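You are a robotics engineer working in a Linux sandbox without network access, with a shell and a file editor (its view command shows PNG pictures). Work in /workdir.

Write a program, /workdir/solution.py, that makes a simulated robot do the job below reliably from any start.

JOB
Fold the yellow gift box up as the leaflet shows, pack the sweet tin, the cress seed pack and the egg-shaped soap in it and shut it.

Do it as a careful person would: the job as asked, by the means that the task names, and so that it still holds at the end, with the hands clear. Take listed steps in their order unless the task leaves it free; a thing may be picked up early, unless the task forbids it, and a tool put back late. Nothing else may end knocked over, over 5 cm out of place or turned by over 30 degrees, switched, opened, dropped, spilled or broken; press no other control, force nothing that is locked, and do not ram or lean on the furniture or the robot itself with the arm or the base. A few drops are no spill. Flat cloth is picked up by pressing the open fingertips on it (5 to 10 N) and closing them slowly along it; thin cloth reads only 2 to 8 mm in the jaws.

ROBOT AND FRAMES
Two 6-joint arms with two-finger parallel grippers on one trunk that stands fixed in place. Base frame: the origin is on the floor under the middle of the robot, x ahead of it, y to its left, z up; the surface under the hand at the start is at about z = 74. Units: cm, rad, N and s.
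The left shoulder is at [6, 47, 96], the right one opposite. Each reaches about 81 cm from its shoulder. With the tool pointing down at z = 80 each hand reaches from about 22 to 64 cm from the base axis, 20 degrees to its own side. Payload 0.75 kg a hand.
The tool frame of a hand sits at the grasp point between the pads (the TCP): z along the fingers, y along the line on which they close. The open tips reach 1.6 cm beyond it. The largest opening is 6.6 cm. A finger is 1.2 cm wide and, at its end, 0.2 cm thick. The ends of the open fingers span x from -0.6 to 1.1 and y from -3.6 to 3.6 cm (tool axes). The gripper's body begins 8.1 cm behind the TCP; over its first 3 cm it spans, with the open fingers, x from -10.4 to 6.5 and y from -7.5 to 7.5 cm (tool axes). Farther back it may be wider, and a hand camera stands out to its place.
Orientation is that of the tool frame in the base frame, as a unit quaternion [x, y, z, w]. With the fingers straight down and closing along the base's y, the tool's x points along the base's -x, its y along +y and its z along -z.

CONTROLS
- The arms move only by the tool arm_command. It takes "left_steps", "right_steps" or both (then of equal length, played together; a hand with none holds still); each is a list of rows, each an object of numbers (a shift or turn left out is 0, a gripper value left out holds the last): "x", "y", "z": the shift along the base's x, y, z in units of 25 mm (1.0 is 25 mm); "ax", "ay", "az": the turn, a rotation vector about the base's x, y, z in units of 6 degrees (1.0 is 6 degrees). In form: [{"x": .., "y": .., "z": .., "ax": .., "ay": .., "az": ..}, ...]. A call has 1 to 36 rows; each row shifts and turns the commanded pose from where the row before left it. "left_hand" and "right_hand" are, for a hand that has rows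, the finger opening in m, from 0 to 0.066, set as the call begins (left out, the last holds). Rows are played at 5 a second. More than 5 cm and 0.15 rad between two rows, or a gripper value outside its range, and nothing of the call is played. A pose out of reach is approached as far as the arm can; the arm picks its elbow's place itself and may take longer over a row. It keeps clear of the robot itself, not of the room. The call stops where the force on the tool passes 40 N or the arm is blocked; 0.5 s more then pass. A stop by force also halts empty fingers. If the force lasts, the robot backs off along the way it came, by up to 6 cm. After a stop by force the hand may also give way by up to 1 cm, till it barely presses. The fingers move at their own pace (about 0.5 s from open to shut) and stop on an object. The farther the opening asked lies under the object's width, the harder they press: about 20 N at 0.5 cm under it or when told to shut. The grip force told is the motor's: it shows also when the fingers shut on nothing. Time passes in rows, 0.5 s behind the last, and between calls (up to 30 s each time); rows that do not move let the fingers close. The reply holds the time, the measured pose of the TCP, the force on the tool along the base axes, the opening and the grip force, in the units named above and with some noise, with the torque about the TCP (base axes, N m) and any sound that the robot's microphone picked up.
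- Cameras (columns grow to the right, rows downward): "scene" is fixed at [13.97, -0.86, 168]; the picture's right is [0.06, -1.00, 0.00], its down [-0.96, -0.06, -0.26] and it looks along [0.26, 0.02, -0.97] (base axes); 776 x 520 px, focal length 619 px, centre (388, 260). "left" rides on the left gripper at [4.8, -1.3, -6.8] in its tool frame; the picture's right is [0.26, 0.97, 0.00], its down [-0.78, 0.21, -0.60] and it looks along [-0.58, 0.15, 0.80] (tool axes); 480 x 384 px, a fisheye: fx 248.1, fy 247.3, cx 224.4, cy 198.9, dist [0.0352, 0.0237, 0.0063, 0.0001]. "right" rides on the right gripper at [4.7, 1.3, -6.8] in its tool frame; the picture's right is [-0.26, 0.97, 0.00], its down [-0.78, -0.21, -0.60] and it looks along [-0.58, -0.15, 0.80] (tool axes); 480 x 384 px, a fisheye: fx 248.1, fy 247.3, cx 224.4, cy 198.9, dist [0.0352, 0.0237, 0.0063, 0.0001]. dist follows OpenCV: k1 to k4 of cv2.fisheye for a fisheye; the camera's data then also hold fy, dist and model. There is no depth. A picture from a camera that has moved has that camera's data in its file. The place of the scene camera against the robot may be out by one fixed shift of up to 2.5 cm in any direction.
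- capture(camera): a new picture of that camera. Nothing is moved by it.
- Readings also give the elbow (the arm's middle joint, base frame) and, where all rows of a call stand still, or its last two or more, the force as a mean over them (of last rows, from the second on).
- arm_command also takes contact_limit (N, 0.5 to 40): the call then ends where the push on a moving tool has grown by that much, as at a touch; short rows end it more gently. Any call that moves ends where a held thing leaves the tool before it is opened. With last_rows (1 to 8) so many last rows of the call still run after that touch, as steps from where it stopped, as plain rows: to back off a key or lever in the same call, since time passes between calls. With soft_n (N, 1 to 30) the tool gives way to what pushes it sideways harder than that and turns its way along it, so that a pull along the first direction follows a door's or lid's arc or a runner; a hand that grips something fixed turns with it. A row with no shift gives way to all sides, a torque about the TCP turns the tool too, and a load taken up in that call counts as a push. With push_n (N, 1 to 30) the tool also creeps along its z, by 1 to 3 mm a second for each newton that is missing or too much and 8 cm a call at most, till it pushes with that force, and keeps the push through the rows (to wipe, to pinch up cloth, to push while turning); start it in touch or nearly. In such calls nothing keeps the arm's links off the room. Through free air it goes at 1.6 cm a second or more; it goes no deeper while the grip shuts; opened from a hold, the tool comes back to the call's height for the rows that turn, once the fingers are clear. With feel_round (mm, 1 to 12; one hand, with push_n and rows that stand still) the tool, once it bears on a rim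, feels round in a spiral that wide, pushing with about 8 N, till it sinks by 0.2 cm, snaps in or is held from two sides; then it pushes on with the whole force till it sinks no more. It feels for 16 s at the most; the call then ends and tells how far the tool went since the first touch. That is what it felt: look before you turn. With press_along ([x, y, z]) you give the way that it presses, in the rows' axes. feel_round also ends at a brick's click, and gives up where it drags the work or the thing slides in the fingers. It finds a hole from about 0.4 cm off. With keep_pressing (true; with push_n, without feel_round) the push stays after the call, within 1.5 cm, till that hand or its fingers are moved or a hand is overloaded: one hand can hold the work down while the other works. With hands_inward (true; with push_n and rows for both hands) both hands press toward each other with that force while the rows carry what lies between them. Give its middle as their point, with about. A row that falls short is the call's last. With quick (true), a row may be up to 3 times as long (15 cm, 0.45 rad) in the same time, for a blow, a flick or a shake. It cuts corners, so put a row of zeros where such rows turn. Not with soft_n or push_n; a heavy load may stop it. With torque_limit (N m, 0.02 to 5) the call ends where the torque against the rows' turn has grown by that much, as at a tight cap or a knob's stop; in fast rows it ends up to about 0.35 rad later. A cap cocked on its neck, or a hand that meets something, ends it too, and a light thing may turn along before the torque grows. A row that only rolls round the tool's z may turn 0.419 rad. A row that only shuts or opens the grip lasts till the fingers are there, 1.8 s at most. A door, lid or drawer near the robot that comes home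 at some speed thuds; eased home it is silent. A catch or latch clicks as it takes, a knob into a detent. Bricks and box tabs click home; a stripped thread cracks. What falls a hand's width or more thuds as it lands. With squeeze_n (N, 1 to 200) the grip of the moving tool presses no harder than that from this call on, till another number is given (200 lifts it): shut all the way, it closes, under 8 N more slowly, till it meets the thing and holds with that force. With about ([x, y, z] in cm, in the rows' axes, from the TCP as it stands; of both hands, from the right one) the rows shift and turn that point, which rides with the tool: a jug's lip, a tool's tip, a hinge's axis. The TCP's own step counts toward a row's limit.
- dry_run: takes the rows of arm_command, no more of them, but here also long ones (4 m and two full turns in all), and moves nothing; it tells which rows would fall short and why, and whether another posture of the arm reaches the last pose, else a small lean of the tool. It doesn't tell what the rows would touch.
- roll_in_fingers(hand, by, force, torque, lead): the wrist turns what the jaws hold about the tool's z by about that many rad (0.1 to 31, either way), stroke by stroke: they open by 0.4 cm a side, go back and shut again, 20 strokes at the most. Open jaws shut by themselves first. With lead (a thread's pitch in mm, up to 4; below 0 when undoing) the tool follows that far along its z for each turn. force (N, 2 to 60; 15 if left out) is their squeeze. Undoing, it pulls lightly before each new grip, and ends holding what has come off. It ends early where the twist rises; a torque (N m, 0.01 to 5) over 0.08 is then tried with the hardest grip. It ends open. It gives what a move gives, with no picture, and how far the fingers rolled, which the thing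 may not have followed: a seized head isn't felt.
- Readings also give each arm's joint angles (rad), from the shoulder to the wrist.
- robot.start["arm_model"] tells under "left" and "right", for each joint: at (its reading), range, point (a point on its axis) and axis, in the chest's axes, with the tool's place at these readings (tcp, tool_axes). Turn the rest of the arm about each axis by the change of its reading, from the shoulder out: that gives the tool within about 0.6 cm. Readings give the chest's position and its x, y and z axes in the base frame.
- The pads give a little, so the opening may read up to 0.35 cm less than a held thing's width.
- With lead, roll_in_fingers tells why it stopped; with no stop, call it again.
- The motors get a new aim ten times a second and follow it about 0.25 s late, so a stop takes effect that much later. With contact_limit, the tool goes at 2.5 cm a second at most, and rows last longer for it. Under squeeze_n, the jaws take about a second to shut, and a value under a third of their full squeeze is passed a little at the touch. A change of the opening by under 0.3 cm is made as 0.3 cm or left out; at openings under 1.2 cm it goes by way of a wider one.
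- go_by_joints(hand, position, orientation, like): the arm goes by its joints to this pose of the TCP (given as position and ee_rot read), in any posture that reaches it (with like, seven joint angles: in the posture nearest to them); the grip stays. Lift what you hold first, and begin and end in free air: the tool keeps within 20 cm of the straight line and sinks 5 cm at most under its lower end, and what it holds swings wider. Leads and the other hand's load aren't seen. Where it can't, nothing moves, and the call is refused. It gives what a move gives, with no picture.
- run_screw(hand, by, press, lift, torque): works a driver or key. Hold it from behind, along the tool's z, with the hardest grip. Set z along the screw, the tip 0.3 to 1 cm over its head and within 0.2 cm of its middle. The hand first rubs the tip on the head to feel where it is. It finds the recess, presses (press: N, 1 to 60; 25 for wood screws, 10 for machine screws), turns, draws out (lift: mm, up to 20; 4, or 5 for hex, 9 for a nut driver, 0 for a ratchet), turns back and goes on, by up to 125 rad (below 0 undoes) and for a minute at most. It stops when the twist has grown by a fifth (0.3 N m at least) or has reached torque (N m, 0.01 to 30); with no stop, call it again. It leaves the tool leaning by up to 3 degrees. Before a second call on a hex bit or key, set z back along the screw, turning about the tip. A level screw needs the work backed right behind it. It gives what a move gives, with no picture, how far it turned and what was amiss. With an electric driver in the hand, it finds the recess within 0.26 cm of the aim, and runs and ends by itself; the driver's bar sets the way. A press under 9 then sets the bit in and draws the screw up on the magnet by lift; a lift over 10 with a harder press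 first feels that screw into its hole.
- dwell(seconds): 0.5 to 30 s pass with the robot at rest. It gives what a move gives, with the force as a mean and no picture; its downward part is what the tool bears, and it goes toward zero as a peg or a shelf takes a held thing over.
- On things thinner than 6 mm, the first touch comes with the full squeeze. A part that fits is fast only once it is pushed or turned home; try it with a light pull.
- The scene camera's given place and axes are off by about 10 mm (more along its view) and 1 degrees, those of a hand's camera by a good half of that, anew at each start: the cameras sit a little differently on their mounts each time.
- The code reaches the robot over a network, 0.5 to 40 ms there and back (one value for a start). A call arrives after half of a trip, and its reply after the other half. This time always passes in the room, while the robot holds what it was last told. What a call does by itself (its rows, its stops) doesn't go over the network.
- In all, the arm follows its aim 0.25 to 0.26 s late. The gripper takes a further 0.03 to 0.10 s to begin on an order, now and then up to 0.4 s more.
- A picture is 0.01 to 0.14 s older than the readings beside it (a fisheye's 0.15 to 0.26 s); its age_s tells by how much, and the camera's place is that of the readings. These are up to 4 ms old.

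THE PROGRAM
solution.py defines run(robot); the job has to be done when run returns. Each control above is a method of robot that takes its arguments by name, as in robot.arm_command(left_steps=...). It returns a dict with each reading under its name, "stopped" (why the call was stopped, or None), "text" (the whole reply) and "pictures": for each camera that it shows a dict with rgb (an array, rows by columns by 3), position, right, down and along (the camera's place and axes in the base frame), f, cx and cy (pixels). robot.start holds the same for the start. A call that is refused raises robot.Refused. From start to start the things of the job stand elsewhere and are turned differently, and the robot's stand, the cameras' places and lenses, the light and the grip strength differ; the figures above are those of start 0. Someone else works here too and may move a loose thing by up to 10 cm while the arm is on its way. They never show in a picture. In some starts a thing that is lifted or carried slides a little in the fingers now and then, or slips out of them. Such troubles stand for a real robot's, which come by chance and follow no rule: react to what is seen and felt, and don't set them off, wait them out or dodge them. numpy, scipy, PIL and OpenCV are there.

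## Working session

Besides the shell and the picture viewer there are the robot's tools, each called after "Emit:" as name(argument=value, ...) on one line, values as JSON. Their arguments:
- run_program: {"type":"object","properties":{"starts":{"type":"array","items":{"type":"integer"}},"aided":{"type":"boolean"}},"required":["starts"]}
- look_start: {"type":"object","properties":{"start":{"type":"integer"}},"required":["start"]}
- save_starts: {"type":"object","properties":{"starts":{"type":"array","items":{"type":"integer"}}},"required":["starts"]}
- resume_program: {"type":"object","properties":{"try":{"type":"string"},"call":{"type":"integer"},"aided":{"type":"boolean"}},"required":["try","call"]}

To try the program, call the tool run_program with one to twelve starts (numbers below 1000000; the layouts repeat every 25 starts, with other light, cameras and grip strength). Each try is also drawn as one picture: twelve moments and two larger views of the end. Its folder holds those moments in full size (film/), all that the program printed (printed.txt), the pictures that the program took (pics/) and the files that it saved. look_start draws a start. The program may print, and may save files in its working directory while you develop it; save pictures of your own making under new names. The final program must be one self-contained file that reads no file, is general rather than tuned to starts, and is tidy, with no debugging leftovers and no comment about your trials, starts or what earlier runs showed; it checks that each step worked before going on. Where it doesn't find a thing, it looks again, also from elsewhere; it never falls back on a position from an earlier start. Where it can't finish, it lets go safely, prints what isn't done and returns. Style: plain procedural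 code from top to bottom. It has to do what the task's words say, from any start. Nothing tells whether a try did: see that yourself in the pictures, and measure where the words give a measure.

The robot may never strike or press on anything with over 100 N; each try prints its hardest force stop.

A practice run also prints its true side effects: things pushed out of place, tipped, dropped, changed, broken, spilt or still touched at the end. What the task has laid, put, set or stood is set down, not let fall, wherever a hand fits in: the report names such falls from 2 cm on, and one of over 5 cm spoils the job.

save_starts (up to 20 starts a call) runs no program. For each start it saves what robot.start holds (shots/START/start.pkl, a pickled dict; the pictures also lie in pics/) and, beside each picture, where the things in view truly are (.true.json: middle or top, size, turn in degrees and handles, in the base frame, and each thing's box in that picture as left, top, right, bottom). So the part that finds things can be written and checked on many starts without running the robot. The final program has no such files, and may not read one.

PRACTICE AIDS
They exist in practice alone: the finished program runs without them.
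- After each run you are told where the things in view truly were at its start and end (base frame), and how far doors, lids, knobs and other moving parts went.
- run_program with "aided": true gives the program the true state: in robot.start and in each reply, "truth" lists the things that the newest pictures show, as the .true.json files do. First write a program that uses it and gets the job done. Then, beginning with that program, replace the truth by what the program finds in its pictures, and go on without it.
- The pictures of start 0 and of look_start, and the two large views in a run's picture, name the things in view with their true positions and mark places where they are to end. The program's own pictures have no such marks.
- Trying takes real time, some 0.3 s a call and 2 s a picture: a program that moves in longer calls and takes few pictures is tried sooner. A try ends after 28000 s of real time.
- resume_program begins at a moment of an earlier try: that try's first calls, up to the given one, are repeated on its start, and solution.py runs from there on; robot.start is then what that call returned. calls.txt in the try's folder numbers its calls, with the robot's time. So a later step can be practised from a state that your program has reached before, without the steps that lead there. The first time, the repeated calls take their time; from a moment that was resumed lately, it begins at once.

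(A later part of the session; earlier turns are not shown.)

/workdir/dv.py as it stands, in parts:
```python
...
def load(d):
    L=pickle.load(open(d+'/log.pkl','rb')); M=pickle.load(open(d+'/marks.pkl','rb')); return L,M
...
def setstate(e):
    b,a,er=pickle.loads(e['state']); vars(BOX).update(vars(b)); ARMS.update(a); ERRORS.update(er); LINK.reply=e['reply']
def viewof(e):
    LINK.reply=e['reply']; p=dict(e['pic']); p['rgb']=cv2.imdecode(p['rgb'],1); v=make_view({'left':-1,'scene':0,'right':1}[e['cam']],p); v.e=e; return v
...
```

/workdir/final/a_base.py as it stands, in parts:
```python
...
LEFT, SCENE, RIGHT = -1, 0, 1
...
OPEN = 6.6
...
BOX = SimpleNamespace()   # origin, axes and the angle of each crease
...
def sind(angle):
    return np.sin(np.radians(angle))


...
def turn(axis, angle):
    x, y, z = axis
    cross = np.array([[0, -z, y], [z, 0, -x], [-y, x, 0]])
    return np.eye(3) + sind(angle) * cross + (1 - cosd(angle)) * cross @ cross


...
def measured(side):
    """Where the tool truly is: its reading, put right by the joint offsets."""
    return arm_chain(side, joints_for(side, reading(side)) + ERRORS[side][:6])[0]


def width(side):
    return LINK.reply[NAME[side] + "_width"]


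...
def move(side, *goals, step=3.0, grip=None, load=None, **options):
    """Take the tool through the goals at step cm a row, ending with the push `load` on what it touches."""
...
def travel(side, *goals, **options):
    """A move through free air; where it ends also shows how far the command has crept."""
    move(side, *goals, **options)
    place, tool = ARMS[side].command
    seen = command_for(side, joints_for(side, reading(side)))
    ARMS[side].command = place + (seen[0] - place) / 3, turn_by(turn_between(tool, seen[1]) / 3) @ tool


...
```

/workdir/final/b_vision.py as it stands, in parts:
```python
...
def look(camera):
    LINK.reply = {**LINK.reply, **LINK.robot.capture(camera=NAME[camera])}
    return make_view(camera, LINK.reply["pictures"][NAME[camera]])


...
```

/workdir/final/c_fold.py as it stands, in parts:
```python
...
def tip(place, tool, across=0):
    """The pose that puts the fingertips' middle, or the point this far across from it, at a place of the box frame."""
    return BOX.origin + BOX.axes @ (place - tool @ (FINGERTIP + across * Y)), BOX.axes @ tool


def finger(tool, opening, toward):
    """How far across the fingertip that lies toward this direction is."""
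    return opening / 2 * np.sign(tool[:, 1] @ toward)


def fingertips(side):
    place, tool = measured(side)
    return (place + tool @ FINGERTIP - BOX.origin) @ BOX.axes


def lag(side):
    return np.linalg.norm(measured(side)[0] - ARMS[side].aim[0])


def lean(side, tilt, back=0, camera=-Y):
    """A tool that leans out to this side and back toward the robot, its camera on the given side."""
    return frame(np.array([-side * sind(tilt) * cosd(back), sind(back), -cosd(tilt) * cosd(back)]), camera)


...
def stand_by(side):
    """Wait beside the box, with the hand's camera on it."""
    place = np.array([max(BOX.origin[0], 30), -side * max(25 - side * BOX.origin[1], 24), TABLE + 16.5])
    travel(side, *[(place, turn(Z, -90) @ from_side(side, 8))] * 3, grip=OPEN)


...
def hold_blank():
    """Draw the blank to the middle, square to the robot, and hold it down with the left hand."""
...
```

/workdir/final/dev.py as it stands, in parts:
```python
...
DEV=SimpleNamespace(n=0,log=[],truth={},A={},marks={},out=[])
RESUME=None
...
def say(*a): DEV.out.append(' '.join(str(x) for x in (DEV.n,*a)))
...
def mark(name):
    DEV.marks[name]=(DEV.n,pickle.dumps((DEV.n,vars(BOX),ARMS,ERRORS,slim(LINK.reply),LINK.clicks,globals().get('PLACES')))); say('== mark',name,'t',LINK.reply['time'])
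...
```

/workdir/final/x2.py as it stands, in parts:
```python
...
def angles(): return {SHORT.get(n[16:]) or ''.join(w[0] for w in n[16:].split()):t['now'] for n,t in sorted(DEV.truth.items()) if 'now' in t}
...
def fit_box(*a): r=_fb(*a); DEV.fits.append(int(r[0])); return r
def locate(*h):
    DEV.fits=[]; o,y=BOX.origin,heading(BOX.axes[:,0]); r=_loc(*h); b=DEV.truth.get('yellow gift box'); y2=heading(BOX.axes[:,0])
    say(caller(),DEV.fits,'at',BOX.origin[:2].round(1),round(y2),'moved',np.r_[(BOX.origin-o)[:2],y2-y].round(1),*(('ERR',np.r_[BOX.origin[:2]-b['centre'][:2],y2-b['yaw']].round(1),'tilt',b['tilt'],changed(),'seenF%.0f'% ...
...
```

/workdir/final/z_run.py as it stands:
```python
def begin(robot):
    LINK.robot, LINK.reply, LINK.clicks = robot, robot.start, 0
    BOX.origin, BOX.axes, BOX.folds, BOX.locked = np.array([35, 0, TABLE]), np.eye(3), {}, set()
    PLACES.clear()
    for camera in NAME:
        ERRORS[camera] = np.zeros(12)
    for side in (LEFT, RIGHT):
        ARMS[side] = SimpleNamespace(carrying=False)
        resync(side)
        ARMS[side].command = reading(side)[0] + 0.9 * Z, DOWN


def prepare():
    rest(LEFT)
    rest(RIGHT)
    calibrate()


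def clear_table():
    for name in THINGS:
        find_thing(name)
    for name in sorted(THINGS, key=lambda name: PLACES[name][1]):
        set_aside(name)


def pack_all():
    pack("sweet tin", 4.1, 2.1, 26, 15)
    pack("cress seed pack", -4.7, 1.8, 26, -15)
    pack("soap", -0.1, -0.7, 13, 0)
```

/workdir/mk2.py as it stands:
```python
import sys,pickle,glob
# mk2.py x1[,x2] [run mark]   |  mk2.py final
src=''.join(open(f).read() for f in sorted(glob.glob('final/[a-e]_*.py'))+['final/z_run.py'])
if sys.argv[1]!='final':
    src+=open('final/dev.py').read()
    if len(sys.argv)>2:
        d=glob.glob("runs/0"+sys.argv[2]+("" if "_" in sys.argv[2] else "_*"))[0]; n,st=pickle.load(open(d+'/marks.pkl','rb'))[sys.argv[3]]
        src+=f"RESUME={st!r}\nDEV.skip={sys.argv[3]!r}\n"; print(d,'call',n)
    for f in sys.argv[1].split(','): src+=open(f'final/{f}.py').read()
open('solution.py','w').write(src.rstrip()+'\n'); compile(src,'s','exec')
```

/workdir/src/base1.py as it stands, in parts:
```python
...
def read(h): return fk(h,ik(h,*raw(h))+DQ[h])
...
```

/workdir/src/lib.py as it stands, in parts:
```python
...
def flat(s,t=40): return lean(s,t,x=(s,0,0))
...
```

```bash
cd /workdir && cat > final/x3.py <<'E'
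def outer_tip():
    tl=BOX.axes.T@measured(RIGHT)[1]; return fingertips(RIGHT)+tl[:,1]*finger(tl,width(RIGHT),X)
def trial(tilt,back,yaw,N,Nv,speed,mode):
    tool=turn(Z,yaw)@lean(RIGHT,tilt,back); du,dw=.5*abs(sind(yaw)),.5*abs(tool[2,0])
    P=lambda u,w,o:tip((u+du,7.2,w+dw),tool,finger(tool,o,X))
    travel(RIGHT,P(13.5,1.6,OPEN),P(13.42,.8,OPEN),grip=OPEN,squeeze_n=200,load=0)
    move(RIGHT,P(13.42,-.15,OPEN),step=.4)
    F=BOX.axes@[-N,Nv,0]
    move(RIGHT,P(13.42,-.15,OPEN),P(12.85,-.05,5),load=F,grip=5); a=outer_tip(); o=width(RIGHT)
    move(RIGHT,P(12.83,.35,5),step=speed) if speed<.4 else 0
    move(RIGHT,P(12.8,.7,5),step=max(speed,.4)); b=outer_tip()
    ok=int(a[0]-b[0]<.45)
    move(RIGHT,P(13.42,.7,OPEN),P(14,1.6,OPEN),grip=OPEN,load=0)
    return ok,*a.round(2),o,*b.round(2)
def main():
    if not RESUME:
        for s in('prepare','clear_table'): globals()[s](); mark(s)
    if not RESUME or DEV.skip!='hold_blank': hold_blank(); mark('hold_blank')
    rng=np.random.default_rng(int(abs(BOX.origin[0])*1e4)); R=[]
    for k in range(90):
        if k%6==0:
            stand_by(RIGHT); locate(RIGHT)
        if k%6==0 or R[-1][8]: look(RIGHT); s=angles()['rbe']
        p=[rng.choice(c) for c in ((-6,3,10,18,28),(-10,0,0,10),(-25,0,0,25),(6,9,12),(-2,0,2),(.04,.4,.9),(0,))]
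        R.append((*p,s,*trial(*p))); say('T',*R[-1])
        pickle.dump(R,open('trials.pkl','wb'))
E
python mk2.py x2,x3
```

```text
(no output)
```

Emit:
run_program(starts=[1,2,5,10], aided=true)

```text
start 1: the program ran to its end; ended at 989 s after 708 calls; force stops 0; side effects: gift box is still touched; gift box lid is still touched; picture: runs/053_start1/film.png
truly, at the start (base frame, cm): yellow gift box middle [29.3, -13.2, 74.1], turned -67.0 degrees; sweet tin middle [35.6, 13.5, 74.9], turned 12.0 degrees; yellow gift box inside top [29.7, -13.0, 74.2], turned -67.0 degrees; cress seed pack middle [32.6, 22.7, 74.9], turned -89.0 degrees; egg-shaped soap middle [43.2, -31.6, 74.9], turned -1.0 degrees; yellow gift box left lid wing middle [39.8, 1.7, 74.1], turned to 0.0 degrees (shut 90.0, open 0.0); yellow gift box left back ear middle [32.1, -0.5, 74.1], turned to 0.0 degrees (shut 90.0, open 0.0); yellow gift box left inner wall middle [22.8, 2.3, 74.1], turned to -0.0 degrees (shut 90.0, open 0.0); yellow gift box left wall top middle [23.8, -0.3, 74.1], turned to -0.0 degrees (shut 90.0, open 0.0); yellow gift box left outer wall middle [24.9, -2.9, 74.1], turned to -0.0 degrees (shut 90.0, open 0.0); yellow gift box lid middle [43.4, -7.2, 74.1], turned to -0.0 degrees (shut 90.0, open 0.0); yellow gift box back wall middle [36.4, -10.2, 74.1], turned to -0.0 degrees (shut 90.0, open 0.0); yellow gift box tuck flap middle [50.1, -4.4, 74.1], turned to -0.0 degrees (shut 90.0, open 0.0); yellow gift box left front ear middle [18.3, -6.4, 74.1], turned to -0.0 degrees (shut 90.0, open 0.0); yellow gift box right outer wall middle [33.7, -23.5, 74.1], turned to -0.0 degrees (shut 90.0, open 0.0); yellow gift box front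 wall middle [22.2, -16.2, 74.1], turned to 0.0 degrees (shut 90.0, open 0.0)
truly, at the end (base frame, cm): yellow gift box middle [28.9, -6.0, 74.1], turned -84.0 degrees; sweet tin middle [44.9, -46.6, 74.9], turned 12.0 degrees; yellow gift box inside top [29.3, -6.0, 74.2], turned -84.0 degrees; cress seed pack middle [53.9, -46.7, 74.9], turned -91.0 degrees; egg-shaped soap middle [35.6, -45.8, 74.9], turned -1.0 degrees; yellow gift box right back ear middle [37.4, -15.8, 74.1], turned to 0.9 degrees (shut 90.0, open 0.0); yellow gift box back wall middle [36.5, -5.3, 74.1], turned to -0.0 degrees (shut 90.0, open 0.0); yellow gift box left back ear middle [35.3, 5.2, 74.1], turned to 0.5 degrees (shut 90.0, open 0.0); yellow gift box right outer wall middle [29.9, -17.2, 74.1], turned to 0.1 degrees (shut 90.0, open 0.0); yellow gift box right wall top middle [30.2, -20.0, 74.1], turned to -0.1 degrees (shut 90.0, open 0.0); yellow gift box right lid wing middle [45.2, -14.1, 74.1], turned to 0.3 degrees (shut 90.0, open 0.0); yellow gift box lid middle [44.1, -4.5, 74.1], turned to 0.0 degrees (shut 90.0, open 0.0); yellow gift box right inner wall middle [30.5, -22.7, 74.1], turned to -0.1 degrees (shut 90.0, open 0.0); yellow gift box left lid wing middle [43.3, 5.1, 74.1], turned to 0.4 degrees (shut 90.0, open 0.0); yellow gift box left outer wall middle [27.8, 5.1, 74.1], turned to 0.1 degrees (shut 90.0, open 0.0); yellow gift box left wall top middle [27.5, 8.0, 74.1], turned to -0.1 degrees (shut 90.0, open 0.0)
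truly, parts that move: yellow gift box left lid wing turns from 90 (shut) to 0 (open) degrees: 0 at the start, 0 to 0.5 on the way, 0.4 at the end; yellow gift box left back ear turns from 90 (shut) to 0 (open) degrees: 0 at the start, 0 to 0.6 on the way, 0.5 at the end; yellow gift box left inner wall turns from 90 (shut) to 0 (open) degrees: -0 at the start, -0.1 to -0 on the way, -0.1 at the end; yellow gift box left wall top turns from 90 (shut) to 0 (open) degrees: -0 at the start, -0.1 to -0 on the way, -0.1 at the end; yellow gift box left outer wall turns from 90 (shut) to 0 (open) degrees: -0 at the start, -0 to 0.2 on the way, 0.1 at the end; yellow gift box lid turns from 90 (shut) to 0 (open) degrees: -0 at the start, -0 to 0.2 on the way, 0 at the end; yellow gift box back wall turns from 90 (shut) to 0 (open) degrees: -0 at the start, -0.1 to 0.1 on the way, -0 at the end; yellow gift box tuck flap turns from 90 (shut) to 0 (open) degrees: -0 at the start, -0 to -0 on the way, -0 at the end

start 2: the program ran to its end; ended at 1024 s after 722 calls; force stops 0; side effects: gift box is still touched; gift box lid is still touched; picture: runs/053_start2/film.png
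truly, at the start (base frame, cm): yellow gift box middle [36.9, 15.9, 74.1], turned -91.0 degrees; sweet tin middle [52.0, 24.2, 75.1], turned -77.0 degrees; yellow gift box inside top [37.3, 15.9, 74.2], turned -91.0 degrees; cress seed pack middle [45.0, 33.0, 74.9], turned 53.0 degrees; egg-shaped soap middle [43.5, -16.5, 74.9], turned 101.0 degrees; yellow gift box left inner wall middle [37.2, 32.7, 74.1], turned to 0.0 degrees (shut 90.0, open 0.0); yellow gift box left wall top middle [37.1, 29.9, 74.1], turned to 0.0 degrees (shut 90.0, open 0.0); yellow gift box left outer wall middle [37.1, 27.1, 74.1], turned to 0.0 degrees (shut 90.0, open 0.0); yellow gift box left back ear middle [44.6, 26.3, 74.1], turned to 0.0 degrees (shut 90.0, open 0.0); yellow gift box left front ear middle [29.6, 26.5, 74.1], turned to -0.0 degrees (shut 90.0, open 0.0); yellow gift box left lid wing middle [52.5, 25.4, 74.1], turned to -0.0 degrees (shut 90.0, open 0.0); yellow gift box right inner wall middle [36.7, -0.9, 74.1], turned to -0.0 degrees (shut 90.0, open 0.0); yellow gift box right front ear middle [29.3, 5.4, 74.1], turned to -0.0 degrees (shut 90.0, open 0.0); yellow gift box right wall top middle [36.8, 1.9, 74.1], turned to -0.0 degrees (shut 90.0, open 0.0); yellow gift box right outer wall middle [36.8, 4.7, 74.1], turned to -0.0 degrees (shut 90.0, open 0.0); yellow gift box back wall middle [44.7, 15.8, 74.1], turned to -0.0 degrees (shut 90.0, open 0.0)
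truly, at the end (base frame, cm): yellow gift box middle [29.7, -5.4, 74.1], turned -80.0 degrees; sweet tin middle [46.0, -46.6, 74.9], turned -79.0 degrees; yellow gift box inside top [30.1, -5.3, 74.2], turned -80.0 degrees; cress seed pack middle [54.5, -46.2, 74.9], turned 60.0 degrees; egg-shaped soap middle [36.1, -45.9, 74.9], turned 60.0 degrees; yellow gift box back wall middle [37.3, -4.1, 74.1], turned to 0.0 degrees (shut 90.0, open 0.0); yellow gift box right back ear middle [38.9, -14.5, 74.1], turned to 0.0 degrees (shut 90.0, open 0.0); yellow gift box left back ear middle [35.4, 6.3, 74.1], turned to 0.8 degrees (shut 90.0, open 0.0); yellow gift box right outer wall middle [31.6, -16.4, 74.1], turned to 0.2 degrees (shut 90.0, open 0.0); yellow gift box right wall top middle [32.1, -19.2, 74.1], turned to -0.1 degrees (shut 90.0, open 0.0); yellow gift box lid middle [44.8, -2.8, 74.1], turned to 0.0 degrees (shut 90.0, open 0.0); yellow gift box right inner wall middle [32.6, -21.9, 74.1], turned to -0.1 degrees (shut 90.0, open 0.0); yellow gift box right lid wing middle [46.6, -12.3, 74.1], turned to 0.1 degrees (shut 90.0, open 0.0); yellow gift box left lid wing middle [43.3, 6.8, 74.1], turned to 0.5 degrees (shut 90.0, open 0.0); yellow gift box left outer wall middle [27.8, 5.7, 74.1], turned to 0.2 degrees (shut 90.0, open 0.0); yellow gift box left wall top middle [27.3, 8.4, 74.1], turned to -0.0 degrees (shut 90.0, open 0.0)
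truly, parts that move: yellow gift box left inner wall turns from 90 (shut) to 0 (open) degrees: 0 at the start, -0.1 to 0 on the way, -0.1 at the end; yellow gift box left wall top turns from 90 (shut) to 0 (open) degrees: 0 at the start, 0 to 0 on the way, -0 at the end; yellow gift box left outer wall turns from 90 (shut) to 0 (open) degrees: 0 at the start, 0 to 0.3 on the way, 0.2 at the end; yellow gift box left back ear turns from 90 (shut) to 0 (open) degrees: 0 at the start, 0 to 0.8 on the way, 0.8 at the end; yellow gift box left front ear turns from 90 (shut) to 0 (open) degrees: -0 at the start, -0 to -0 on the way, 0 at the end; yellow gift box left lid wing turns from 90 (shut) to 0 (open) degrees: -0 at the start, -0 to 0.5 on the way, 0.5 at the end; yellow gift box right inner wall turns from 90 (shut) to 0 (open) degrees: -0 at the start, -0.1 to 0.1 on the way, -0.1 at the end; yellow gift box right front ear turns from 90 (shut) to 0 (open) degrees: -0 at the start, -0 to -0 on the way, 0 at the end

start 5: the program ran to its end; ended at 1011 s after 732 calls; force stops 0; side effects: gift box is still touched; gift box lid is still touched; picture: runs/053_start5/film.png
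truly, at the start (base frame, cm): yellow gift box middle [34.2, 7.5, 74.1], turned -125.0 degrees; sweet tin middle [47.8, 24.9, 74.9], turned -158.0 degrees; yellow gift box inside top [34.6, 7.3, 74.2], turned -125.0 degrees; cress seed pack middle [54.7, 22.3, 74.9], turned -97.0 degrees; egg-shaped soap middle [44.0, -31.7, 74.9], turned -105.0 degrees; yellow gift box right back ear middle [34.3, -5.5, 74.1], turned to 0.0 degrees (shut 90.0, open 0.0); yellow gift box right outer wall middle [27.7, -1.6, 74.1], turned to -0.0 degrees (shut 90.0, open 0.0); yellow gift box right lid wing middle [41.2, -9.3, 74.1], turned to 0.0 degrees (shut 90.0, open 0.0); yellow gift box right wall top middle [26.1, -3.9, 74.1], turned to -0.0 degrees (shut 90.0, open 0.0); yellow gift box right inner wall middle [24.5, -6.2, 74.1], turned to -0.0 degrees (shut 90.0, open 0.0); yellow gift box back wall middle [40.5, 3.0, 74.1], turned to -0.0 degrees (shut 90.0, open 0.0); yellow gift box left inner wall middle [44.0, 21.2, 74.1], turned to -0.0 degrees (shut 90.0, open 0.0); yellow gift box lid middle [46.7, -1.4, 74.1], turned to -0.0 degrees (shut 90.0, open 0.0); yellow gift box left wall top middle [42.4, 18.9, 74.1], turned to -0.0 degrees (shut 90.0, open 0.0); yellow gift box left front ear middle [34.2, 20.4, 74.1], turned to -0.0 degrees (shut 90.0, open 0.0); yellow gift box right front ear middle [22.0, 3.3, 74.1], turned to -0.0 degrees (shut 90.0, open 0.0)
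truly, at the end (base frame, cm): yellow gift box middle [29.1, -3.9, 74.1], turned -81.0 degrees; sweet tin middle [53.7, -46.5, 74.9], turned -158.0 degrees; yellow gift box inside top [29.5, -3.8, 74.2], turned -81.0 degrees; cress seed pack middle [44.9, -46.4, 74.9], turned -77.0 degrees; egg-shaped soap middle [36.0, -46.3, 74.9], turned -123.0 degrees; yellow gift box back wall middle [36.7, -2.7, 74.1], turned to 0.0 degrees (shut 90.0, open 0.0); yellow gift box right back ear middle [38.3, -13.1, 74.1], turned to 0.0 degrees (shut 90.0, open 0.0); yellow gift box lid middle [44.2, -1.4, 74.1], turned to 0.0 degrees (shut 90.0, open 0.0); yellow gift box right outer wall middle [30.9, -15.0, 74.1], turned to 0.3 degrees (shut 90.0, open 0.0); yellow gift box left back ear middle [34.8, 7.7, 74.1], turned to 1.3 degrees (shut 90.0, open 0.0); yellow gift box right wall top middle [31.4, -17.8, 74.1], turned to -0.2 degrees (shut 90.0, open 0.0); yellow gift box right lid wing middle [45.9, -10.9, 74.1], turned to 0.2 degrees (shut 90.0, open 0.0); yellow gift box right inner wall middle [31.8, -20.5, 74.1], turned to -0.2 degrees (shut 90.0, open 0.0); yellow gift box left lid wing middle [42.8, 8.1, 74.1], turned to 0.9 degrees (shut 90.0, open 0.0); yellow gift box left outer wall middle [27.3, 7.1, 74.1], turned to 0.4 degrees (shut 90.0, open 0.0); yellow gift box left wall top middle [26.8, 9.9, 74.1], turned to 0.2 degrees (shut 90.0, open 0.0)
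truly, parts that move: yellow gift box right back ear turns from 90 (shut) to 0 (open) degrees: 0 at the start, 0 to 10 on the way, 0 at the end; yellow gift box right outer wall turns from 90 (shut) to 0 (open) degrees: -0 at the start, -0 to 0.6 on the way, 0.3 at the end; yellow gift box right lid wing turns from 90 (shut) to 0 (open) degrees: 0 at the start, 0 to 0.4 on the way, 0.2 at the end; yellow gift box right wall top turns from 90 (shut) to 0 (open) degrees: -0 at the start, -0.2 to -0 on the way, -0.2 at the end; yellow gift box right inner wall turns from 90 (shut) to 0 (open) degrees: -0 at the start, -0.2 to -0 on the way, -0.2 at the end; yellow gift box back wall turns from 90 (shut) to 0 (open) degrees: -0 at the start, -0 to 0.1 on the way, 0 at the end; yellow gift box left inner wall turns from 90 (shut) to 0 (open) degrees: -0 at the start, -0 to 0.1 on the way, 0.1 at the end; yellow gift box lid turns from 90 (shut) to 0 (open) degrees: -0 at the start, -0 to 0.1 on the way, 0 at the end

start 10: the program ran to its end; ended at 1016 s after 723 calls; force stops 0; side effects: gift box is still touched; gift box back is still touched; gift box lid is still touched; picture: runs/053_start10/film.png
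truly, at the start (base frame, cm): yellow gift box middle [24.3, 8.6, 74.1], turned -98.0 degrees; sweet tin middle [38.8, 30.8, 74.9], turned -180.0 degrees; yellow gift box inside top [24.7, 8.6, 74.2], turned -98.0 degrees; cress seed pack middle [48.5, 22.4, 74.9], turned -132.0 degrees; egg-shaped soap middle [44.7, -17.7, 74.9], turned -87.0 degrees; yellow gift box right lid wing middle [38.3, -3.0, 74.1], turned to 0.0 degrees (shut 90.0, open 0.0); yellow gift box right back ear middle [30.3, -2.8, 74.1], turned to 0.0 degrees (shut 90.0, open 0.0); yellow gift box lid middle [39.4, 6.6, 74.1], turned to -0.0 degrees (shut 90.0, open 0.0); yellow gift box back wall middle [31.9, 7.6, 74.1], turned to -0.0 degrees (shut 90.0, open 0.0); yellow gift box right outer wall middle [22.8, -2.5, 74.1], turned to -0.0 degrees (shut 90.0, open 0.0); yellow gift box right wall top middle [22.4, -5.3, 74.1], turned to -0.0 degrees (shut 90.0, open 0.0); yellow gift box right inner wall middle [22.0, -8.0, 74.1], turned to -0.0 degrees (shut 90.0, open 0.0); yellow gift box tuck flap middle [46.6, 5.6, 74.1], turned to -0.0 degrees (shut 90.0, open 0.0); yellow gift box right front ear middle [15.4, -0.8, 74.1], turned to -0.0 degrees (shut 90.0, open 0.0); yellow gift box left lid wing middle [40.9, 16.2, 74.1], turned to 0.0 degrees (shut 90.0, open 0.0); yellow gift box left back ear middle [33.1, 18.1, 74.1], turned to 0.0 degrees (shut 90.0, open 0.0)
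truly, at the end (base frame, cm): yellow gift box middle [30.7, -6.2, 74.1], turned -70.0 degrees; sweet tin middle [53.9, -47.2, 74.9], turned 179.0 degrees; yellow gift box inside top [31.0, -6.1, 74.2], turned -70.0 degrees; cress seed pack middle [44.4, -46.4, 74.9], turned 156.0 degrees; egg-shaped soap middle [35.5, -46.6, 74.9], turned -122.0 degrees; yellow gift box back wall middle [37.9, -3.5, 74.1], turned to 0.0 degrees (shut 90.0, open 0.0); yellow gift box right back ear middle [41.4, -13.4, 74.8], turned to 17.6 degrees (shut 90.0, open 0.0); yellow gift box right outer wall middle [34.6, -16.7, 74.1], turned to 0.1 degrees (shut 90.0, open 0.0); yellow gift box right wall top middle [35.5, -19.4, 74.1], turned to -0.1 degrees (shut 90.0, open 0.0); yellow gift box lid middle [45.0, -0.9, 74.1], turned to 0.4 degrees (shut 90.0, open 0.0); yellow gift box left back ear middle [34.0, 6.3, 74.1], turned to 1.3 degrees (shut 90.0, open 0.0); yellow gift box right inner wall middle [36.5, -22.0, 74.1], turned to -0.1 degrees (shut 90.0, open 0.0); yellow gift box right lid wing middle [48.5, -9.9, 74.1], turned to 0.4 degrees (shut 90.0, open 0.0); yellow gift box left lid wing middle [41.8, 8.2, 74.2], turned to 0.6 degrees (shut 90.0, open 0.0); yellow gift box left outer wall middle [26.8, 4.3, 74.1], turned to 0.4 degrees (shut 90.0, open 0.0); yellow gift box left wall top middle [25.8, 6.9, 74.1], turned to 0.0 degrees (shut 90.0, open 0.0)
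truly, parts that move: yellow gift box right lid wing turns from 90 (shut) to 0 (open) degrees: 0 at the start, 0 to 0.4 on the way, 0.4 at the end; yellow gift box right back ear turns from 90 (shut) to 0 (open) degrees: 0 at the start, -0.2 to 42.6 on the way, 17.6 at the end; yellow gift box lid turns from 90 (shut) to 0 (open) degrees: -0 at the start, -0.1 to 0.4 on the way, 0.4 at the end; yellow gift box back wall turns from 90 (shut) to 0 (open) degrees: -0 at the start, -0.1 to 0.1 on the way, 0 at the end; yellow gift box right outer wall turns from 90 (shut) to 0 (open) degrees: -0 at the start, -0 to 0.5 on the way, 0.1 at the end; yellow gift box right wall top turns from 90 (shut) to 0 (open) degrees: -0 at the start, -0.2 to -0 on the way, -0.1 at the end; yellow gift box right inner wall turns from 90 (shut) to 0 (open) degrees: -0 at the start, -0.2 to -0 on the way, -0.1 at the end; yellow gift box tuck flap turns from 90 (shut) to 0 (open) degrees: -0 at the start, -0 to -0 on the way, -0 at the end
```

```bash
cd /workdir; cat > t29.py <<'E'
import pickle,sys,glob,numpy as np
np.set_printoptions(precision=2,suppress=True,linewidth=200)
A=[]
for d in sorted(glob.glob('runs/0'+sys.argv[1]+'_*')):
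    R=np.array(pickle.load(open(d+'/trials.pkl','rb')),float); flat=R[:,7]<1.0
    print(d,len(R),'flat',flat.sum(),'ok',R[flat,8].sum(),'sets',np.unique(R[:,7].round(1))); A.append(R[flat])
A=np.vstack(A)
for i,n in enumerate('tilt back yaw N Nv speed mode set'.split()):
    print(n,' '.join(f"{v:g}:{int(A[A[:,i]==v,8].sum())}/{(A[:,i]==v).sum()}" for v in np.unique(A[:,i])))
if len(sys.argv)>2: print(A[A[:,8]==1])
E
python t29.py 53 v
```

```text
runs/053_start1 90 flat 71 ok 46.0 sets [0.  0.1 0.2 0.3 0.4 0.5 0.7 0.8 0.9 1.  1.1 1.2 1.3 1.4]
runs/053_start10 90 flat 64 ok 45.0 sets [ 0.   0.1  0.2  0.3  0.4  0.5  0.6  0.7  0.8  1.   1.2  2.3  2.9  3.1  3.3  3.5  3.6  4.2  4.4 17.3 17.7 17.8]
runs/053_start2 90 flat 74 ok 48.0 sets [0.  0.1 0.2 0.3 0.4 0.5 0.6 0.7 0.8 0.9 1.  1.2 1.3 1.4]
runs/053_start5 90 flat 89 ok 67.0 sets [0.  0.1 0.2 0.3 0.4 0.5 0.9 1.1]
tilt -6:35/54 3:61/72 10:54/69 18:30/41 28:26/62
back -10:47/71 0:109/149 10:50/78
yaw -25:46/77 0:117/160 25:43/61
N 6:73/111 9:74/105 12:59/82
Nv -2:59/96 0:72/98 2:75/104
speed 0.04:66/102 0.4:72/99 0.9:68/97
mode 0:206/298
set 0:65/91 0.1:22/37 0.2:16/22 0.3:17/22 0.4:15/22 0.5:23/35 0.6:8/11 0.7:17/30 0.8:13/18 0.9:10/10
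[[ -6.     0.   -25.   ...  10.73   6.86   0.91]
 [ -6.     0.   -25.   ...  10.62   6.04   0.8 ]
 [ 10.     0.    25.   ...  13.16   7.57   0.56]
 ...
 [  3.     0.     0.   ...  12.95   7.25   0.45]
 [ 28.     0.     0.   ...  11.59   6.83   0.94]
 [ 28.     0.     0.   ...  11.67   6.78   0.92]]
```

```bash
cd /workdir && cat > t29.py <<'E'
import pickle,sys,glob,numpy as np
np.set_printoptions(precision=2,suppress=True,linewidth=200,threshold=99999)
A=[]
for d in sorted(glob.glob('runs/0'+sys.argv[1]+'_*')):
    R=np.array(pickle.load(open(d+'/trials.pkl','rb')),float); flat=R[:,7]<1.5
    du=.5*abs(np.sin(np.radians(R[:,2])))
    R[:,8]=np.where(R[:,9]-du<12.4,0,np.where(R[:,13]-du<12.4,1,np.where(R[:,15]-R[:,11]>.25,3,2)))
    print(d,len(R),'flat',flat.sum(),np.bincount(R[flat,8].astype(int),minlength=4)); A.append(R[flat])
A=np.vstack(A)
print('over/slip/notrisen/ok')
for i,n in enumerate('tilt back yaw N Nv speed'.split()):
    print(n,' '.join(f"{v:g}:{np.bincount(A[A[:,i]==v,8].astype(int),minlength=4)}" for v in np.unique(A[:,i])))
for lo,hi in((0,.05),(.05,.35),(.35,.75),(.75,1.5)): print('set',lo,hi,np.bincount(A[(A[:,7]>=lo)&(A[:,7]<hi),8].astype(int),minlength=4))
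for t in np.unique(A[:,0]):
    print(t,*[np.bincount(A[(A[:,0]==t)&(A[:,3]==n),8].astype(int),minlength=4) for n in np.unique(A[:,3])],'|',*[np.bincount(A[(A[:,0]==t)&(A[:,2]==n),8].astype(int),minlength=4) for n in np.unique(A[:,2])],'|',*[np.bincount(A[(A[:,0]==t)&(A[:,1]==n),8].astype(int),minlength=4) for n in np.unique(A[:,1])])
if len(sys.argv)>2: print(A[A[:,8]==3][:40,[0,1,2,3,4,5,7,9,11,12,13,15]])
E
python t29.py 53 v
```

```text
runs/053_start1 90 flat 90 [24 20  5 41]
runs/053_start10 90 flat 70 [28  7  2 33]
runs/053_start2 90 flat 90 [26 25  4 35]
runs/053_start5 90 flat 90 [42 14  0 34]
over/slip/notrisen/ok
tilt -6:[65  0  0  0] 3:[ 5 11  3 63] 10:[ 3 17  2 54] 18:[11  9  5 24] 28:[36 29  1  2]
back -10:[32 17  1 28] 0:[59 30  7 76] 10:[29 19  3 39]
yaw -25:[43 13  3 26] 0:[53 33  4 88] 25:[24 20  4 29]
N 6:[32 37  4 50] 9:[48 18  5 48] 12:[40 11  2 45]
Nv -2:[42 19  9 42] 0:[46 13  1 52] 2:[32 34  1 49]
speed 0.04:[34 25  4 46] 0.4:[39 24  4 51] 0.9:[47 17  3 46]
set 0 0.05 [29 23  2 37]
set 0.05 0.35 [35 13  0 33]
set 0.35 0.75 [37 20  6 35]
set 0.75 1.5 [19 10  3 38]
-6.0 [16  0  0  0] [30  0  0  0] [19  0  0  0] | [23  0  0  0] [33  0  0  0] [9 0 0 0] | [14  0  0  0] [38  0  0  0] [13  0  0  0]
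3.0 [ 1  7  0 26] [ 3  3  2 20] [ 1  1  1 17] | [ 3  1  0 13] [ 0  4  1 37] [ 2  6  2 13] | [ 3  3  1 12] [ 0  3  2 33] [ 2  5  0 18]
10.0 [ 1 11  1 15] [ 1  4  0 20] [ 1  2  1 19] | [1 4 1 6] [ 0  6  1 36] [ 2  7  0 12] | [ 2  1  0 12] [ 1 12  1 28] [ 0  4  1 14]
18.0 [3 6 3 9] [4 2 2 7] [4 1 0 8] | [7 2 2 7] [ 2  5  2 13] [2 2 1 4] | [4 3 0 4] [ 5  4  3 14] [2 2 2 6]
28.0 [11 13  0  0] [10  9  1  1] [15  7  0  1] | [9 6 0 0] [18 18  0  2] [9 5 1 0] | [ 9 10  0  0] [15 11  1  1] [12  8  0  1]
[[ 10.     0.    25.    12.     2.     0.04   0.3   13.18   0.08   5.15  13.16   0.56]
 [ 18.   -10.     0.     6.    -2.     0.04   0.1   12.94   0.19   5.08  12.93   0.57]
 [  3.     0.    25.     6.     0.     0.4    1.1   13.15   0.05   5.07  13.11   0.43]
 [ 10.     0.    25.    12.     2.     0.4    0.7   13.09   0.06   5.15  13.07   0.67]
 [  3.     0.     0.    12.    -2.     0.4    0.7   12.9    0.06   5.15  12.86   0.4 ]
 [  3.    10.   -25.     6.    -2.     0.4    0.8   13.22   0.17   5.05  13.16   0.73]
 [ 10.     0.     0.    12.     0.     0.04   0.4   12.89   0.09   5.12  12.85   0.52]
 [ 18.     0.   -25.     9.     0.     0.4    1.2   13.11   0.12   5.07  13.07   0.57]
 [ 10.     0.     0.     6.    -2.     0.4    0.8   12.85   0.07   5.07  12.43   0.59]
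 [ 18.     0.     0.    12.     0.     0.9    1.2   12.9    0.11   5.15  12.84   0.64]
 [ 18.     0.     0.     9.    -2.     0.9    1.3   12.96   0.09   5.1   12.95   0.48]
 [ 10.   -10.    25.     9.     2.     0.9    0.9   13.1    0.17   5.12  13.1    0.7 ]
 [ 10.     0.     0.     6.     0.     0.4    0.    12.93   0.06   5.08  12.45   0.63]
 [  3.   -10.    25.    12.     2.     0.4    1.1   13.14   0.15   5.13  13.     0.71]
 [ 10.     0.   -25.     9.     0.     0.9    0.3   13.08   0.08   5.12  13.1    0.54]
 [ 10.     0.     0.     6.    -2.     0.04   0.8   12.75   0.04   5.08  12.71   0.51]
 [ 10.     0.     0.    12.     2.     0.4    0.3   12.82   0.08   5.15  12.81   0.38]
 [ 10.    10.     0.     9.     0.     0.9    1.1   12.89   0.18   5.12  12.87   0.71]
 [  3.     0.     0.     6.     0.     0.04   0.    12.88   0.04   5.08  12.85   0.58]
 [  3.     0.    25.     9.     0.     0.04   0.4   13.05   0.05   5.12  12.99   0.52]
 [ 10.     0.    25.     6.    -2.     0.9    0.9   13.16   0.08   5.08  13.17   0.39]
 [ 18.     0.    25.    12.    -2.     0.4    1.1   13.17   0.11   5.13  13.14   0.49]
 [ 18.   -10.     0.     9.    -2.     0.4    0.1   12.93   0.2    5.08  12.92   0.57]
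 [ 10.   -10.     0.     6.    -2.     0.9    0.7   12.93   0.17   5.07  12.92   0.5 ]
 [  3.   -10.    25.     9.     2.     0.9    1.    13.11   0.13   5.1   13.1    0.59]
 [ 18.   -10.    25.    12.    -2.     0.04   1.1   13.16   0.18   5.12  13.14   0.56]
 [ 10.     0.    25.     9.     2.     0.4    0.9   13.12   0.06   5.12  12.95   0.74]
 [ 10.    10.     0.    12.     0.     0.4    0.5   12.93   0.19   5.17  12.87   0.66]
 [ 10.     0.    25.     9.    -2.     0.4    0.8   13.19   0.07   5.12  13.15   0.5 ]
 [ 10.    10.     0.    12.     0.     0.04   0.8   12.93   0.19   5.19  12.93   0.52]
 [ 18.     0.     0.    12.    -2.     0.4    0.2   12.93   0.1    5.17  12.89   0.45]
 [  3.    10.     0.    12.     2.     0.4    1.    12.88   0.17   5.19  12.82   0.56]
 [  3.    10.     0.     6.     0.     0.04   0.7   12.85   0.16   5.1   12.84   0.72]
 [  3.     0.     0.     9.     2.     0.9    0.3   12.84   0.04   5.1   12.81   0.52]
 [  3.    10.     0.     9.    -2.     0.4    0.5   12.98   0.15   5.13  12.92   0.58]
 [  3.     0.     0.     9.    -2.     0.4    0.7   12.92   0.04   5.12  12.89   0.47]
 [ 18.     0.   -25.     6.     2.     0.9    0.7   13.18   0.13   5.03  12.9    0.69]
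 [  3.    10.   -25.     9.     2.     0.9    0.8   13.19   0.18   5.15  13.2    0.66]
 [  3.   -10.    25.     6.     2.     0.04   0.4   13.18   0.14   5.07  13.14   0.48]
 [  3.     0.     0.     6.     0.     0.9    0.3   12.9    0.06   5.07  12.92   0.54]]
```

```bash
cd /workdir && grep " T " runs/051_start1/out.txt | cut -c1-140; python - <<'E'
import pickle,glob,numpy as np
for d in sorted(glob.glob('runs/053_*')):
    R=np.array(pickle.load(open(d+'/trials.pkl','rb')),float)
    du=.5*abs(np.sin(np.radians(R[:,2])))
    c=np.where(R[:,9]-du<12.4,0,np.where(R[:,13]-du<12.4,1,np.where(R[:,15]-R[:,11]>.25,3,2)))
    print(d,''.join('o-.#'[k] if t in(3,10) else '' for k,t in zip(c,R[:,0])))
E
```

```text
132 T 4 7 u+0.03 v7.4 w0.04 f4 u-1.45 v6.7 w1.03 f0 | u-1.45 v6.7 w1.03 f0 [0.7]
142 T 4 11 u+0.02 v7.2 w0.02 f6 u-0.06 v7.2 w0.68 f6 | u-0.10 v7.2 w0.78 f6 [8.5, 9.9]
152 T 10 7 u-0.01 v7.5 w0.06 f4 u-1.42 v6.7 w1.04 f0 | u-1.42 v6.7 w1.04 f0 [0.8]
162 T 10 11 u-0.12 v7.2 w0.06 f5 u-0.27 v7.2 w0.88 f4 | u-0.34 v7.2 w1.02 f5 [16.2, 17.9]
175 T 15 7 u-0.08 v7.3 w0.08 f3 u-0.32 v7.4 w1.09 f2 | u-1.14 v7.0 w1.27 f1 [19.4, 33.0]
185 T 15 11 u-1.43 v6.9 w0.12 f0 u-1.80 v6.5 w1.12 f0 | u-1.98 v6.7 w1.31 f0 [41.9, 44.7]
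198 T 20 7 u-1.09 v6.8 w0.10 f0 u-1.17 v6.8 w1.21 f0 | u-1.23 v6.9 w1.34 f0 [31.4, 33.1]
208 T 20 11 u-1.42 v6.6 w0.14 f0 u-1.79 v6.4 w1.24 f1 | u-1.86 v6.5 w1.32 f0 [39.5, 41.0]
221 T 26 7 u-1.12 v6.8 w0.17 f0 u-1.29 v6.7 w1.33 f0 | u-1.35 v6.7 w1.45 f0 [32.1, 33.3]
231 T 26 11 u-1.51 v6.3 w0.17 f0 u-1.85 v6.2 w1.31 f0 | u-1.89 v6.3 w1.46 f0 [38.0, 40.0]
244 T 4 7 u-0.77 v7.2 w0.06 f1 u-1.28 v6.9 w1.02 f0 | u-1.36 v6.9 w1.15 f0 [38.6, 40.5]
254 T 4 11 u-1.35 v7.0 w0.10 f0 u-2.09 v6.6 w1.16 f0 | u-2.18 v6.6 w1.28 f0 [51.3, 53.0]
267 T 10 7 u-1.14 v6.8 w0.08 f1 u-1.33 v6.8 w1.10 f1 | u-1.48 v7.0 w1.25 f0 [37.1, 39.6]
277 T 10 11 u-1.63 v6.9 w0.09 f1 u-2.04 v6.6 w1.30 f0 | u-2.13 v6.6 w1.43 f0 [47.5, 49.4]
290 T 15 7 u-0.46 v7.3 w0.08 f2 u-1.20 v6.8 w1.07 f0 | u-1.30 v6.8 w1.21 f0 [33.2, 35.2]
300 T 15 11 u-1.43 v6.6 w0.11 f0 u-1.87 v6.4 w1.28 f0 | u-1.97 v6.5 w1.40 f0 [42.9, 44.7]
313 T 20 7 u-0.36 v7.1 w0.08 f2 u-1.14 v6.5 w1.02 f0 | u-1.27 v6.6 w1.14 f0 [29.8, 32.0]
323 T 20 11 u-0.83 v7.1 w0.12 f0 u-1.82 v6.3 w1.21 f0 | u-2.03 v6.5 w1.50 f0 [39.6, 43.6]
336 T 26 7 u-1.27 v7.0 w0.29 f0 u-1.31 v6.7 w1.26 f0 | u-1.35 v6.7 w1.36 f0 [31.2, 32.5]
346 T 26 11 u-1.58 v6.4 w0.22 f0 u-1.81 v6.4 w1.30 f0 | u-1.92 v6.4 w1.51 f0 [37.1, 39.6]
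runs/053_start1 ########-###########.#-###--#####-####
runs/053_start10 -o##.###########-############.######-
runs/053_start2 .##-##-#####o#####.#####--####-#-o####o--o
runs/053_start5 o#-##---o##-########-#--######-#-##-#o#-###-####
```

```bash
cd /workdir
grep -h ">>" runs/04[6-9]*/out.txt runs/05*/out.txt | sed 's/^[0-9]* *//; s/[0-9.]\+/N/g' | cut -c1-150 | sort | uniq -c | sort -rn | head -12; cat > t30.py <<'E'
import pickle,glob,sys,numpy as np
np.set_printoptions(precision=1,suppress=True)
for d in sorted(sum((glob.glob('runs/0'+a+'*') for a in sys.argv[1:]),[])):
    try: L=pickle.load(open(d+'/log.pkl','rb'))
    except Exception: continue
    last={};held=0;ev=[];H={}
    for e in L:
        r=e['reply']
        if any(2.5<r[s+'_width']<6 and r[s+'_finger_force']>8 for s in('left','right')): held=e['n']
        for n,t in e.get('truth',{}).items():
            if n in('sweet tin','cress seed pack','egg-shaped soap'):
                c=np.array(t['centre'])
                if n in last and np.linalg.norm(c-last[n][0])>1 and held<last[n][1]: ev.append((e['n'],n,(c-last[n][0])[:2]))
                if n not in last or t is not last[n][2]: last[n]=(c,e['n'],t)
    print(d[5:],ev)
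E
python t30.py 46 47 48 49 52 53 | grep -v "\[\]$"
```

```text
     18 >> ['heard: click']
      5 >> ['stopped in row N (right hand): the held thing left the tool; the commanded pose is now the measured one']
      4 >> ['right hand out of reach, approached as far as the arm can: row N (row N: joint N at its end (N is at the shoulder); short by N cm and N rad)']
      2 >> ['stopped in row N (left hand): the force on the tool passed its limit at N N (the readings are from after the stop); the commanded pose is now the
      1 >> ['stopped in row N (right hand): the force on the tool passed its limit at N N (the readings are from after the stop); the commanded pose is now th
      1 >> ["right hand out of reach, approached as far as the arm can: row N (row N: the arm can't take that pose from this posture; short by N cm and N rad)
047_start17 [(453, 'sweet tin', array([ 6. , -0.4])), (554, 'sweet tin', array([0.4, 9.1])), (554, 'cress seed pack', array([0.7, 9.1])), (554, 'egg-shaped soap', array([0.5, 9.1]))]
052_start1 [(660, 'egg-shaped soap', array([7.4, 4.5])), (716, 'sweet tin', array([-0.3,  8.8])), (716, 'cress seed pack', array([-0.6,  8.7])), (716, 'egg-shaped soap', array([-0.5,  8.7]))]
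052_start14 [(430, 'sweet tin', array([0.3, 9.3])), (430, 'cress seed pack', array([-0.3,  9.4])), (430, 'egg-shaped soap', array([0. , 9.2]))]
052_start19 [(428, 'sweet tin', array([ 0.2, 10. ])), (428, 'cress seed pack', array([-0.3, 10. ])), (428, 'egg-shaped soap', array([0.1, 9.8])), (449, 'egg-shaped soap', array([-0.8,  0.6]))]
052_start5 [(93, 'sweet tin', array([ 8.5, -3.3])), (515, 'sweet tin', array([0.9, 9.3])), (515, 'cress seed pack', array([1.1, 9.3])), (515, 'egg-shaped soap', array([0.9, 9.3]))]
```

```bash
cd /workdir && cat > t31.py <<'E'
import pickle,glob,sys,numpy as np
for d in sorted(sum((glob.glob('runs/0'+a+'*') for a in sys.argv[1:]),[])):
    L=pickle.load(open(d+'/log.pkl','rb')); last={}; s=''
    for e in L:
        T=e.get('truth',{})
        if 'yellow gift box' not in T or e.get('cam')!='scene': continue
        b=T['yellow gift box']; a=np.radians(b['yaw']); R=np.array([[np.cos(a),-np.sin(a),0],[np.sin(a),np.cos(a),0],[0,0,1]])
        for n in('sweet tin','cress seed pack','egg-shaped soap'):
            if n not in T: continue
            c=(np.array(T[n]['centre'])-b['centre'])@R
            if abs(c[0])<9 and abs(c[1])<6 and e['n']>200 and (n not in last or np.linalg.norm(c-last[n])>.3):
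                last[n]=c; s+=f" {e['n']}{n[-4:]}({c[0]:.1f},{c[1]:.1f},{c[2]:.1f},t{T[n]['tilt']})"
    print(d[9:],s)
E
python t31.py 52
```

```text
start1  620 tin(4.1,1.8,1.0,t0) 646pack(-4.3,1.6,1.0,t0) 676 tin(4.8,1.9,1.0,t0) 676soap(1.0,-0.8,1.0,t0)
start10  351 tin(4.0,1.9,1.0,t0) 378pack(-4.7,2.1,1.0,t0) 405 tin(4.7,2.1,1.0,t0) 405soap(0.4,-1.0,1.0,t0)
start12  342 tin(4.3,1.8,1.0,t0) 368pack(-4.5,1.6,1.0,t0) 387pack(-5.2,1.8,1.0,t0) 387soap(0.3,-1.0,1.0,t0) 414 tin(4.6,2.0,1.0,t0)
start14  321 tin(4.0,1.7,1.0,t0) 352pack(-4.5,1.3,1.0,t0) 382 tin(4.6,1.9,1.0,t0) 382soap(0.5,-1.0,1.0,t0) 452 tin(4.6,2.2,1.0,t0)
start16  336 tin(4.0,1.7,1.0,t0) 363pack(-4.5,1.5,1.0,t0) 383 tin(4.6,2.0,1.0,t0) 383soap(0.5,-1.3,1.0,t0) 421soap(0.6,-1.5,1.0,t0)
start19  335 tin(4.0,1.8,1.0,t0) 361pack(-4.7,1.6,1.0,t0) 388soap(0.4,-1.2,1.0,t0) 414 tin(4.2,2.1,1.0,t0) 428soap(0.5,-0.9,1.0,t0)
start2  447 tin(4.3,1.9,1.0,t0) 466pack(-4.6,2.0,1.0,t0) 493 tin(5.0,2.1,1.0,t0) 493soap(0.6,-0.2,1.0,t0) 520 tin(5.2,2.6,1.0,t0)
start5  428 tin(3.8,2.2,1.0,t0) 454pack(-4.8,1.8,1.0,t0) 474 tin(4.3,2.5,1.0,t0) 474soap(0.2,-0.9,1.0,t0) 515soap(0.5,-0.9,1.0,t0)
```

View /workdir/runs/052_start2/film.png

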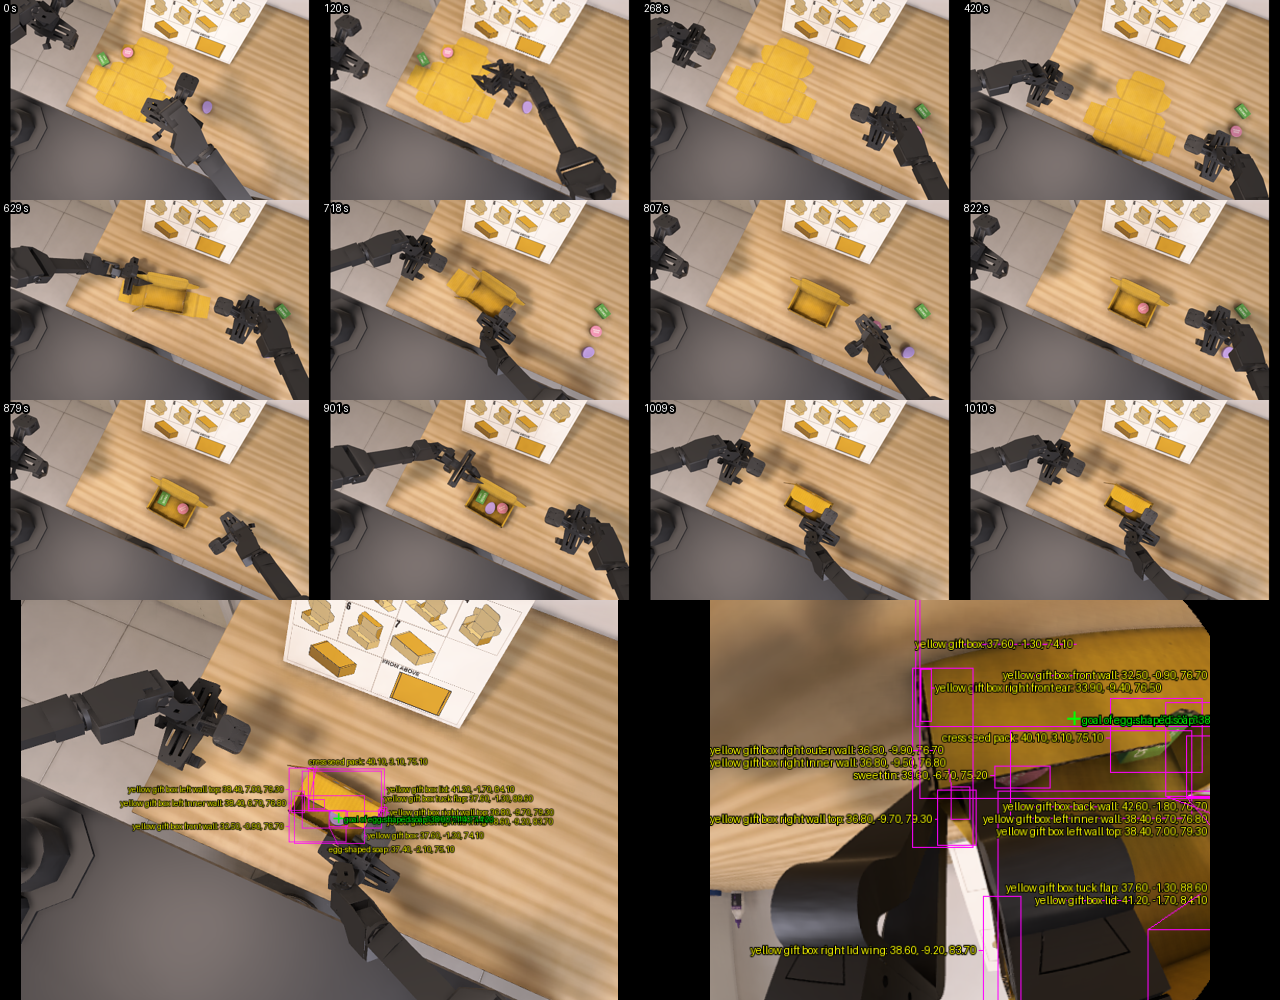

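```bash
cd /workdir && cat > t32.py <<'E'
from dv import *
for s in (1,14,5,19,12,16,10,2):
    d=f'runs/052_start{s}'; L,M=load(d); byn={e['n']:e for e in L}
    out=open(d+'/out.txt').read().split('\n')
    n=[int(l.split()[0]) for l in out if 'squeezed 1.' in l][0]
    r=byn[n]['reply']; T=f"{s}: tuck w{r['right_width']} f{r['right_finger_force']}"
    for k,gs,name,m in((n+5,(0,40,60,77,95),'tuck',2),(L[-1]['n'],(90,82,70,53,15),'lid',3)):
        setstate(byn[k]); V=[viewof(byn[j]) for j in range(k-m+1,k+1)]
        f=[fit_box(V,BOX.origin,BOX.axes,{**BOX.folds,name:g}) for g in gs]
        T+=f" | {name} "+' '.join(f"{g}>{x[3][name]:.0f}:{x[0]}" for g,x in zip(gs,f))
    print(T)
    if 'shut_lid' in M:
        for j in range(M['shut_lid'][0]-4,M['shut_lid'][0]-2): setstate(byn[j]); print('   ',fingertips(LEFT),round(lag(LEFT),2),end='')
        print()
E
python t32.py
```

```text
Traceback (most recent call last):
  File "/workdir/t32.py", line 9, in <module>
    f=[fit_box(V,BOX.origin,BOX.axes,{**BOX.folds,name:g}) for g in gs]
       ~~~~~~~^^^^^^^^^^^^^^^^^^^^^^^^^^^^^^^^^^^^^^^^^^^^
  File "/workdir/solution.py", line 1308, in fit_box
    def fit_box(*a): r=_fb(*a); DEV.fits.append(int(r[0])); return r
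                                ^^^^^^^^
AttributeError: 'types.SimpleNamespace' object has no attribute 'fits'
```

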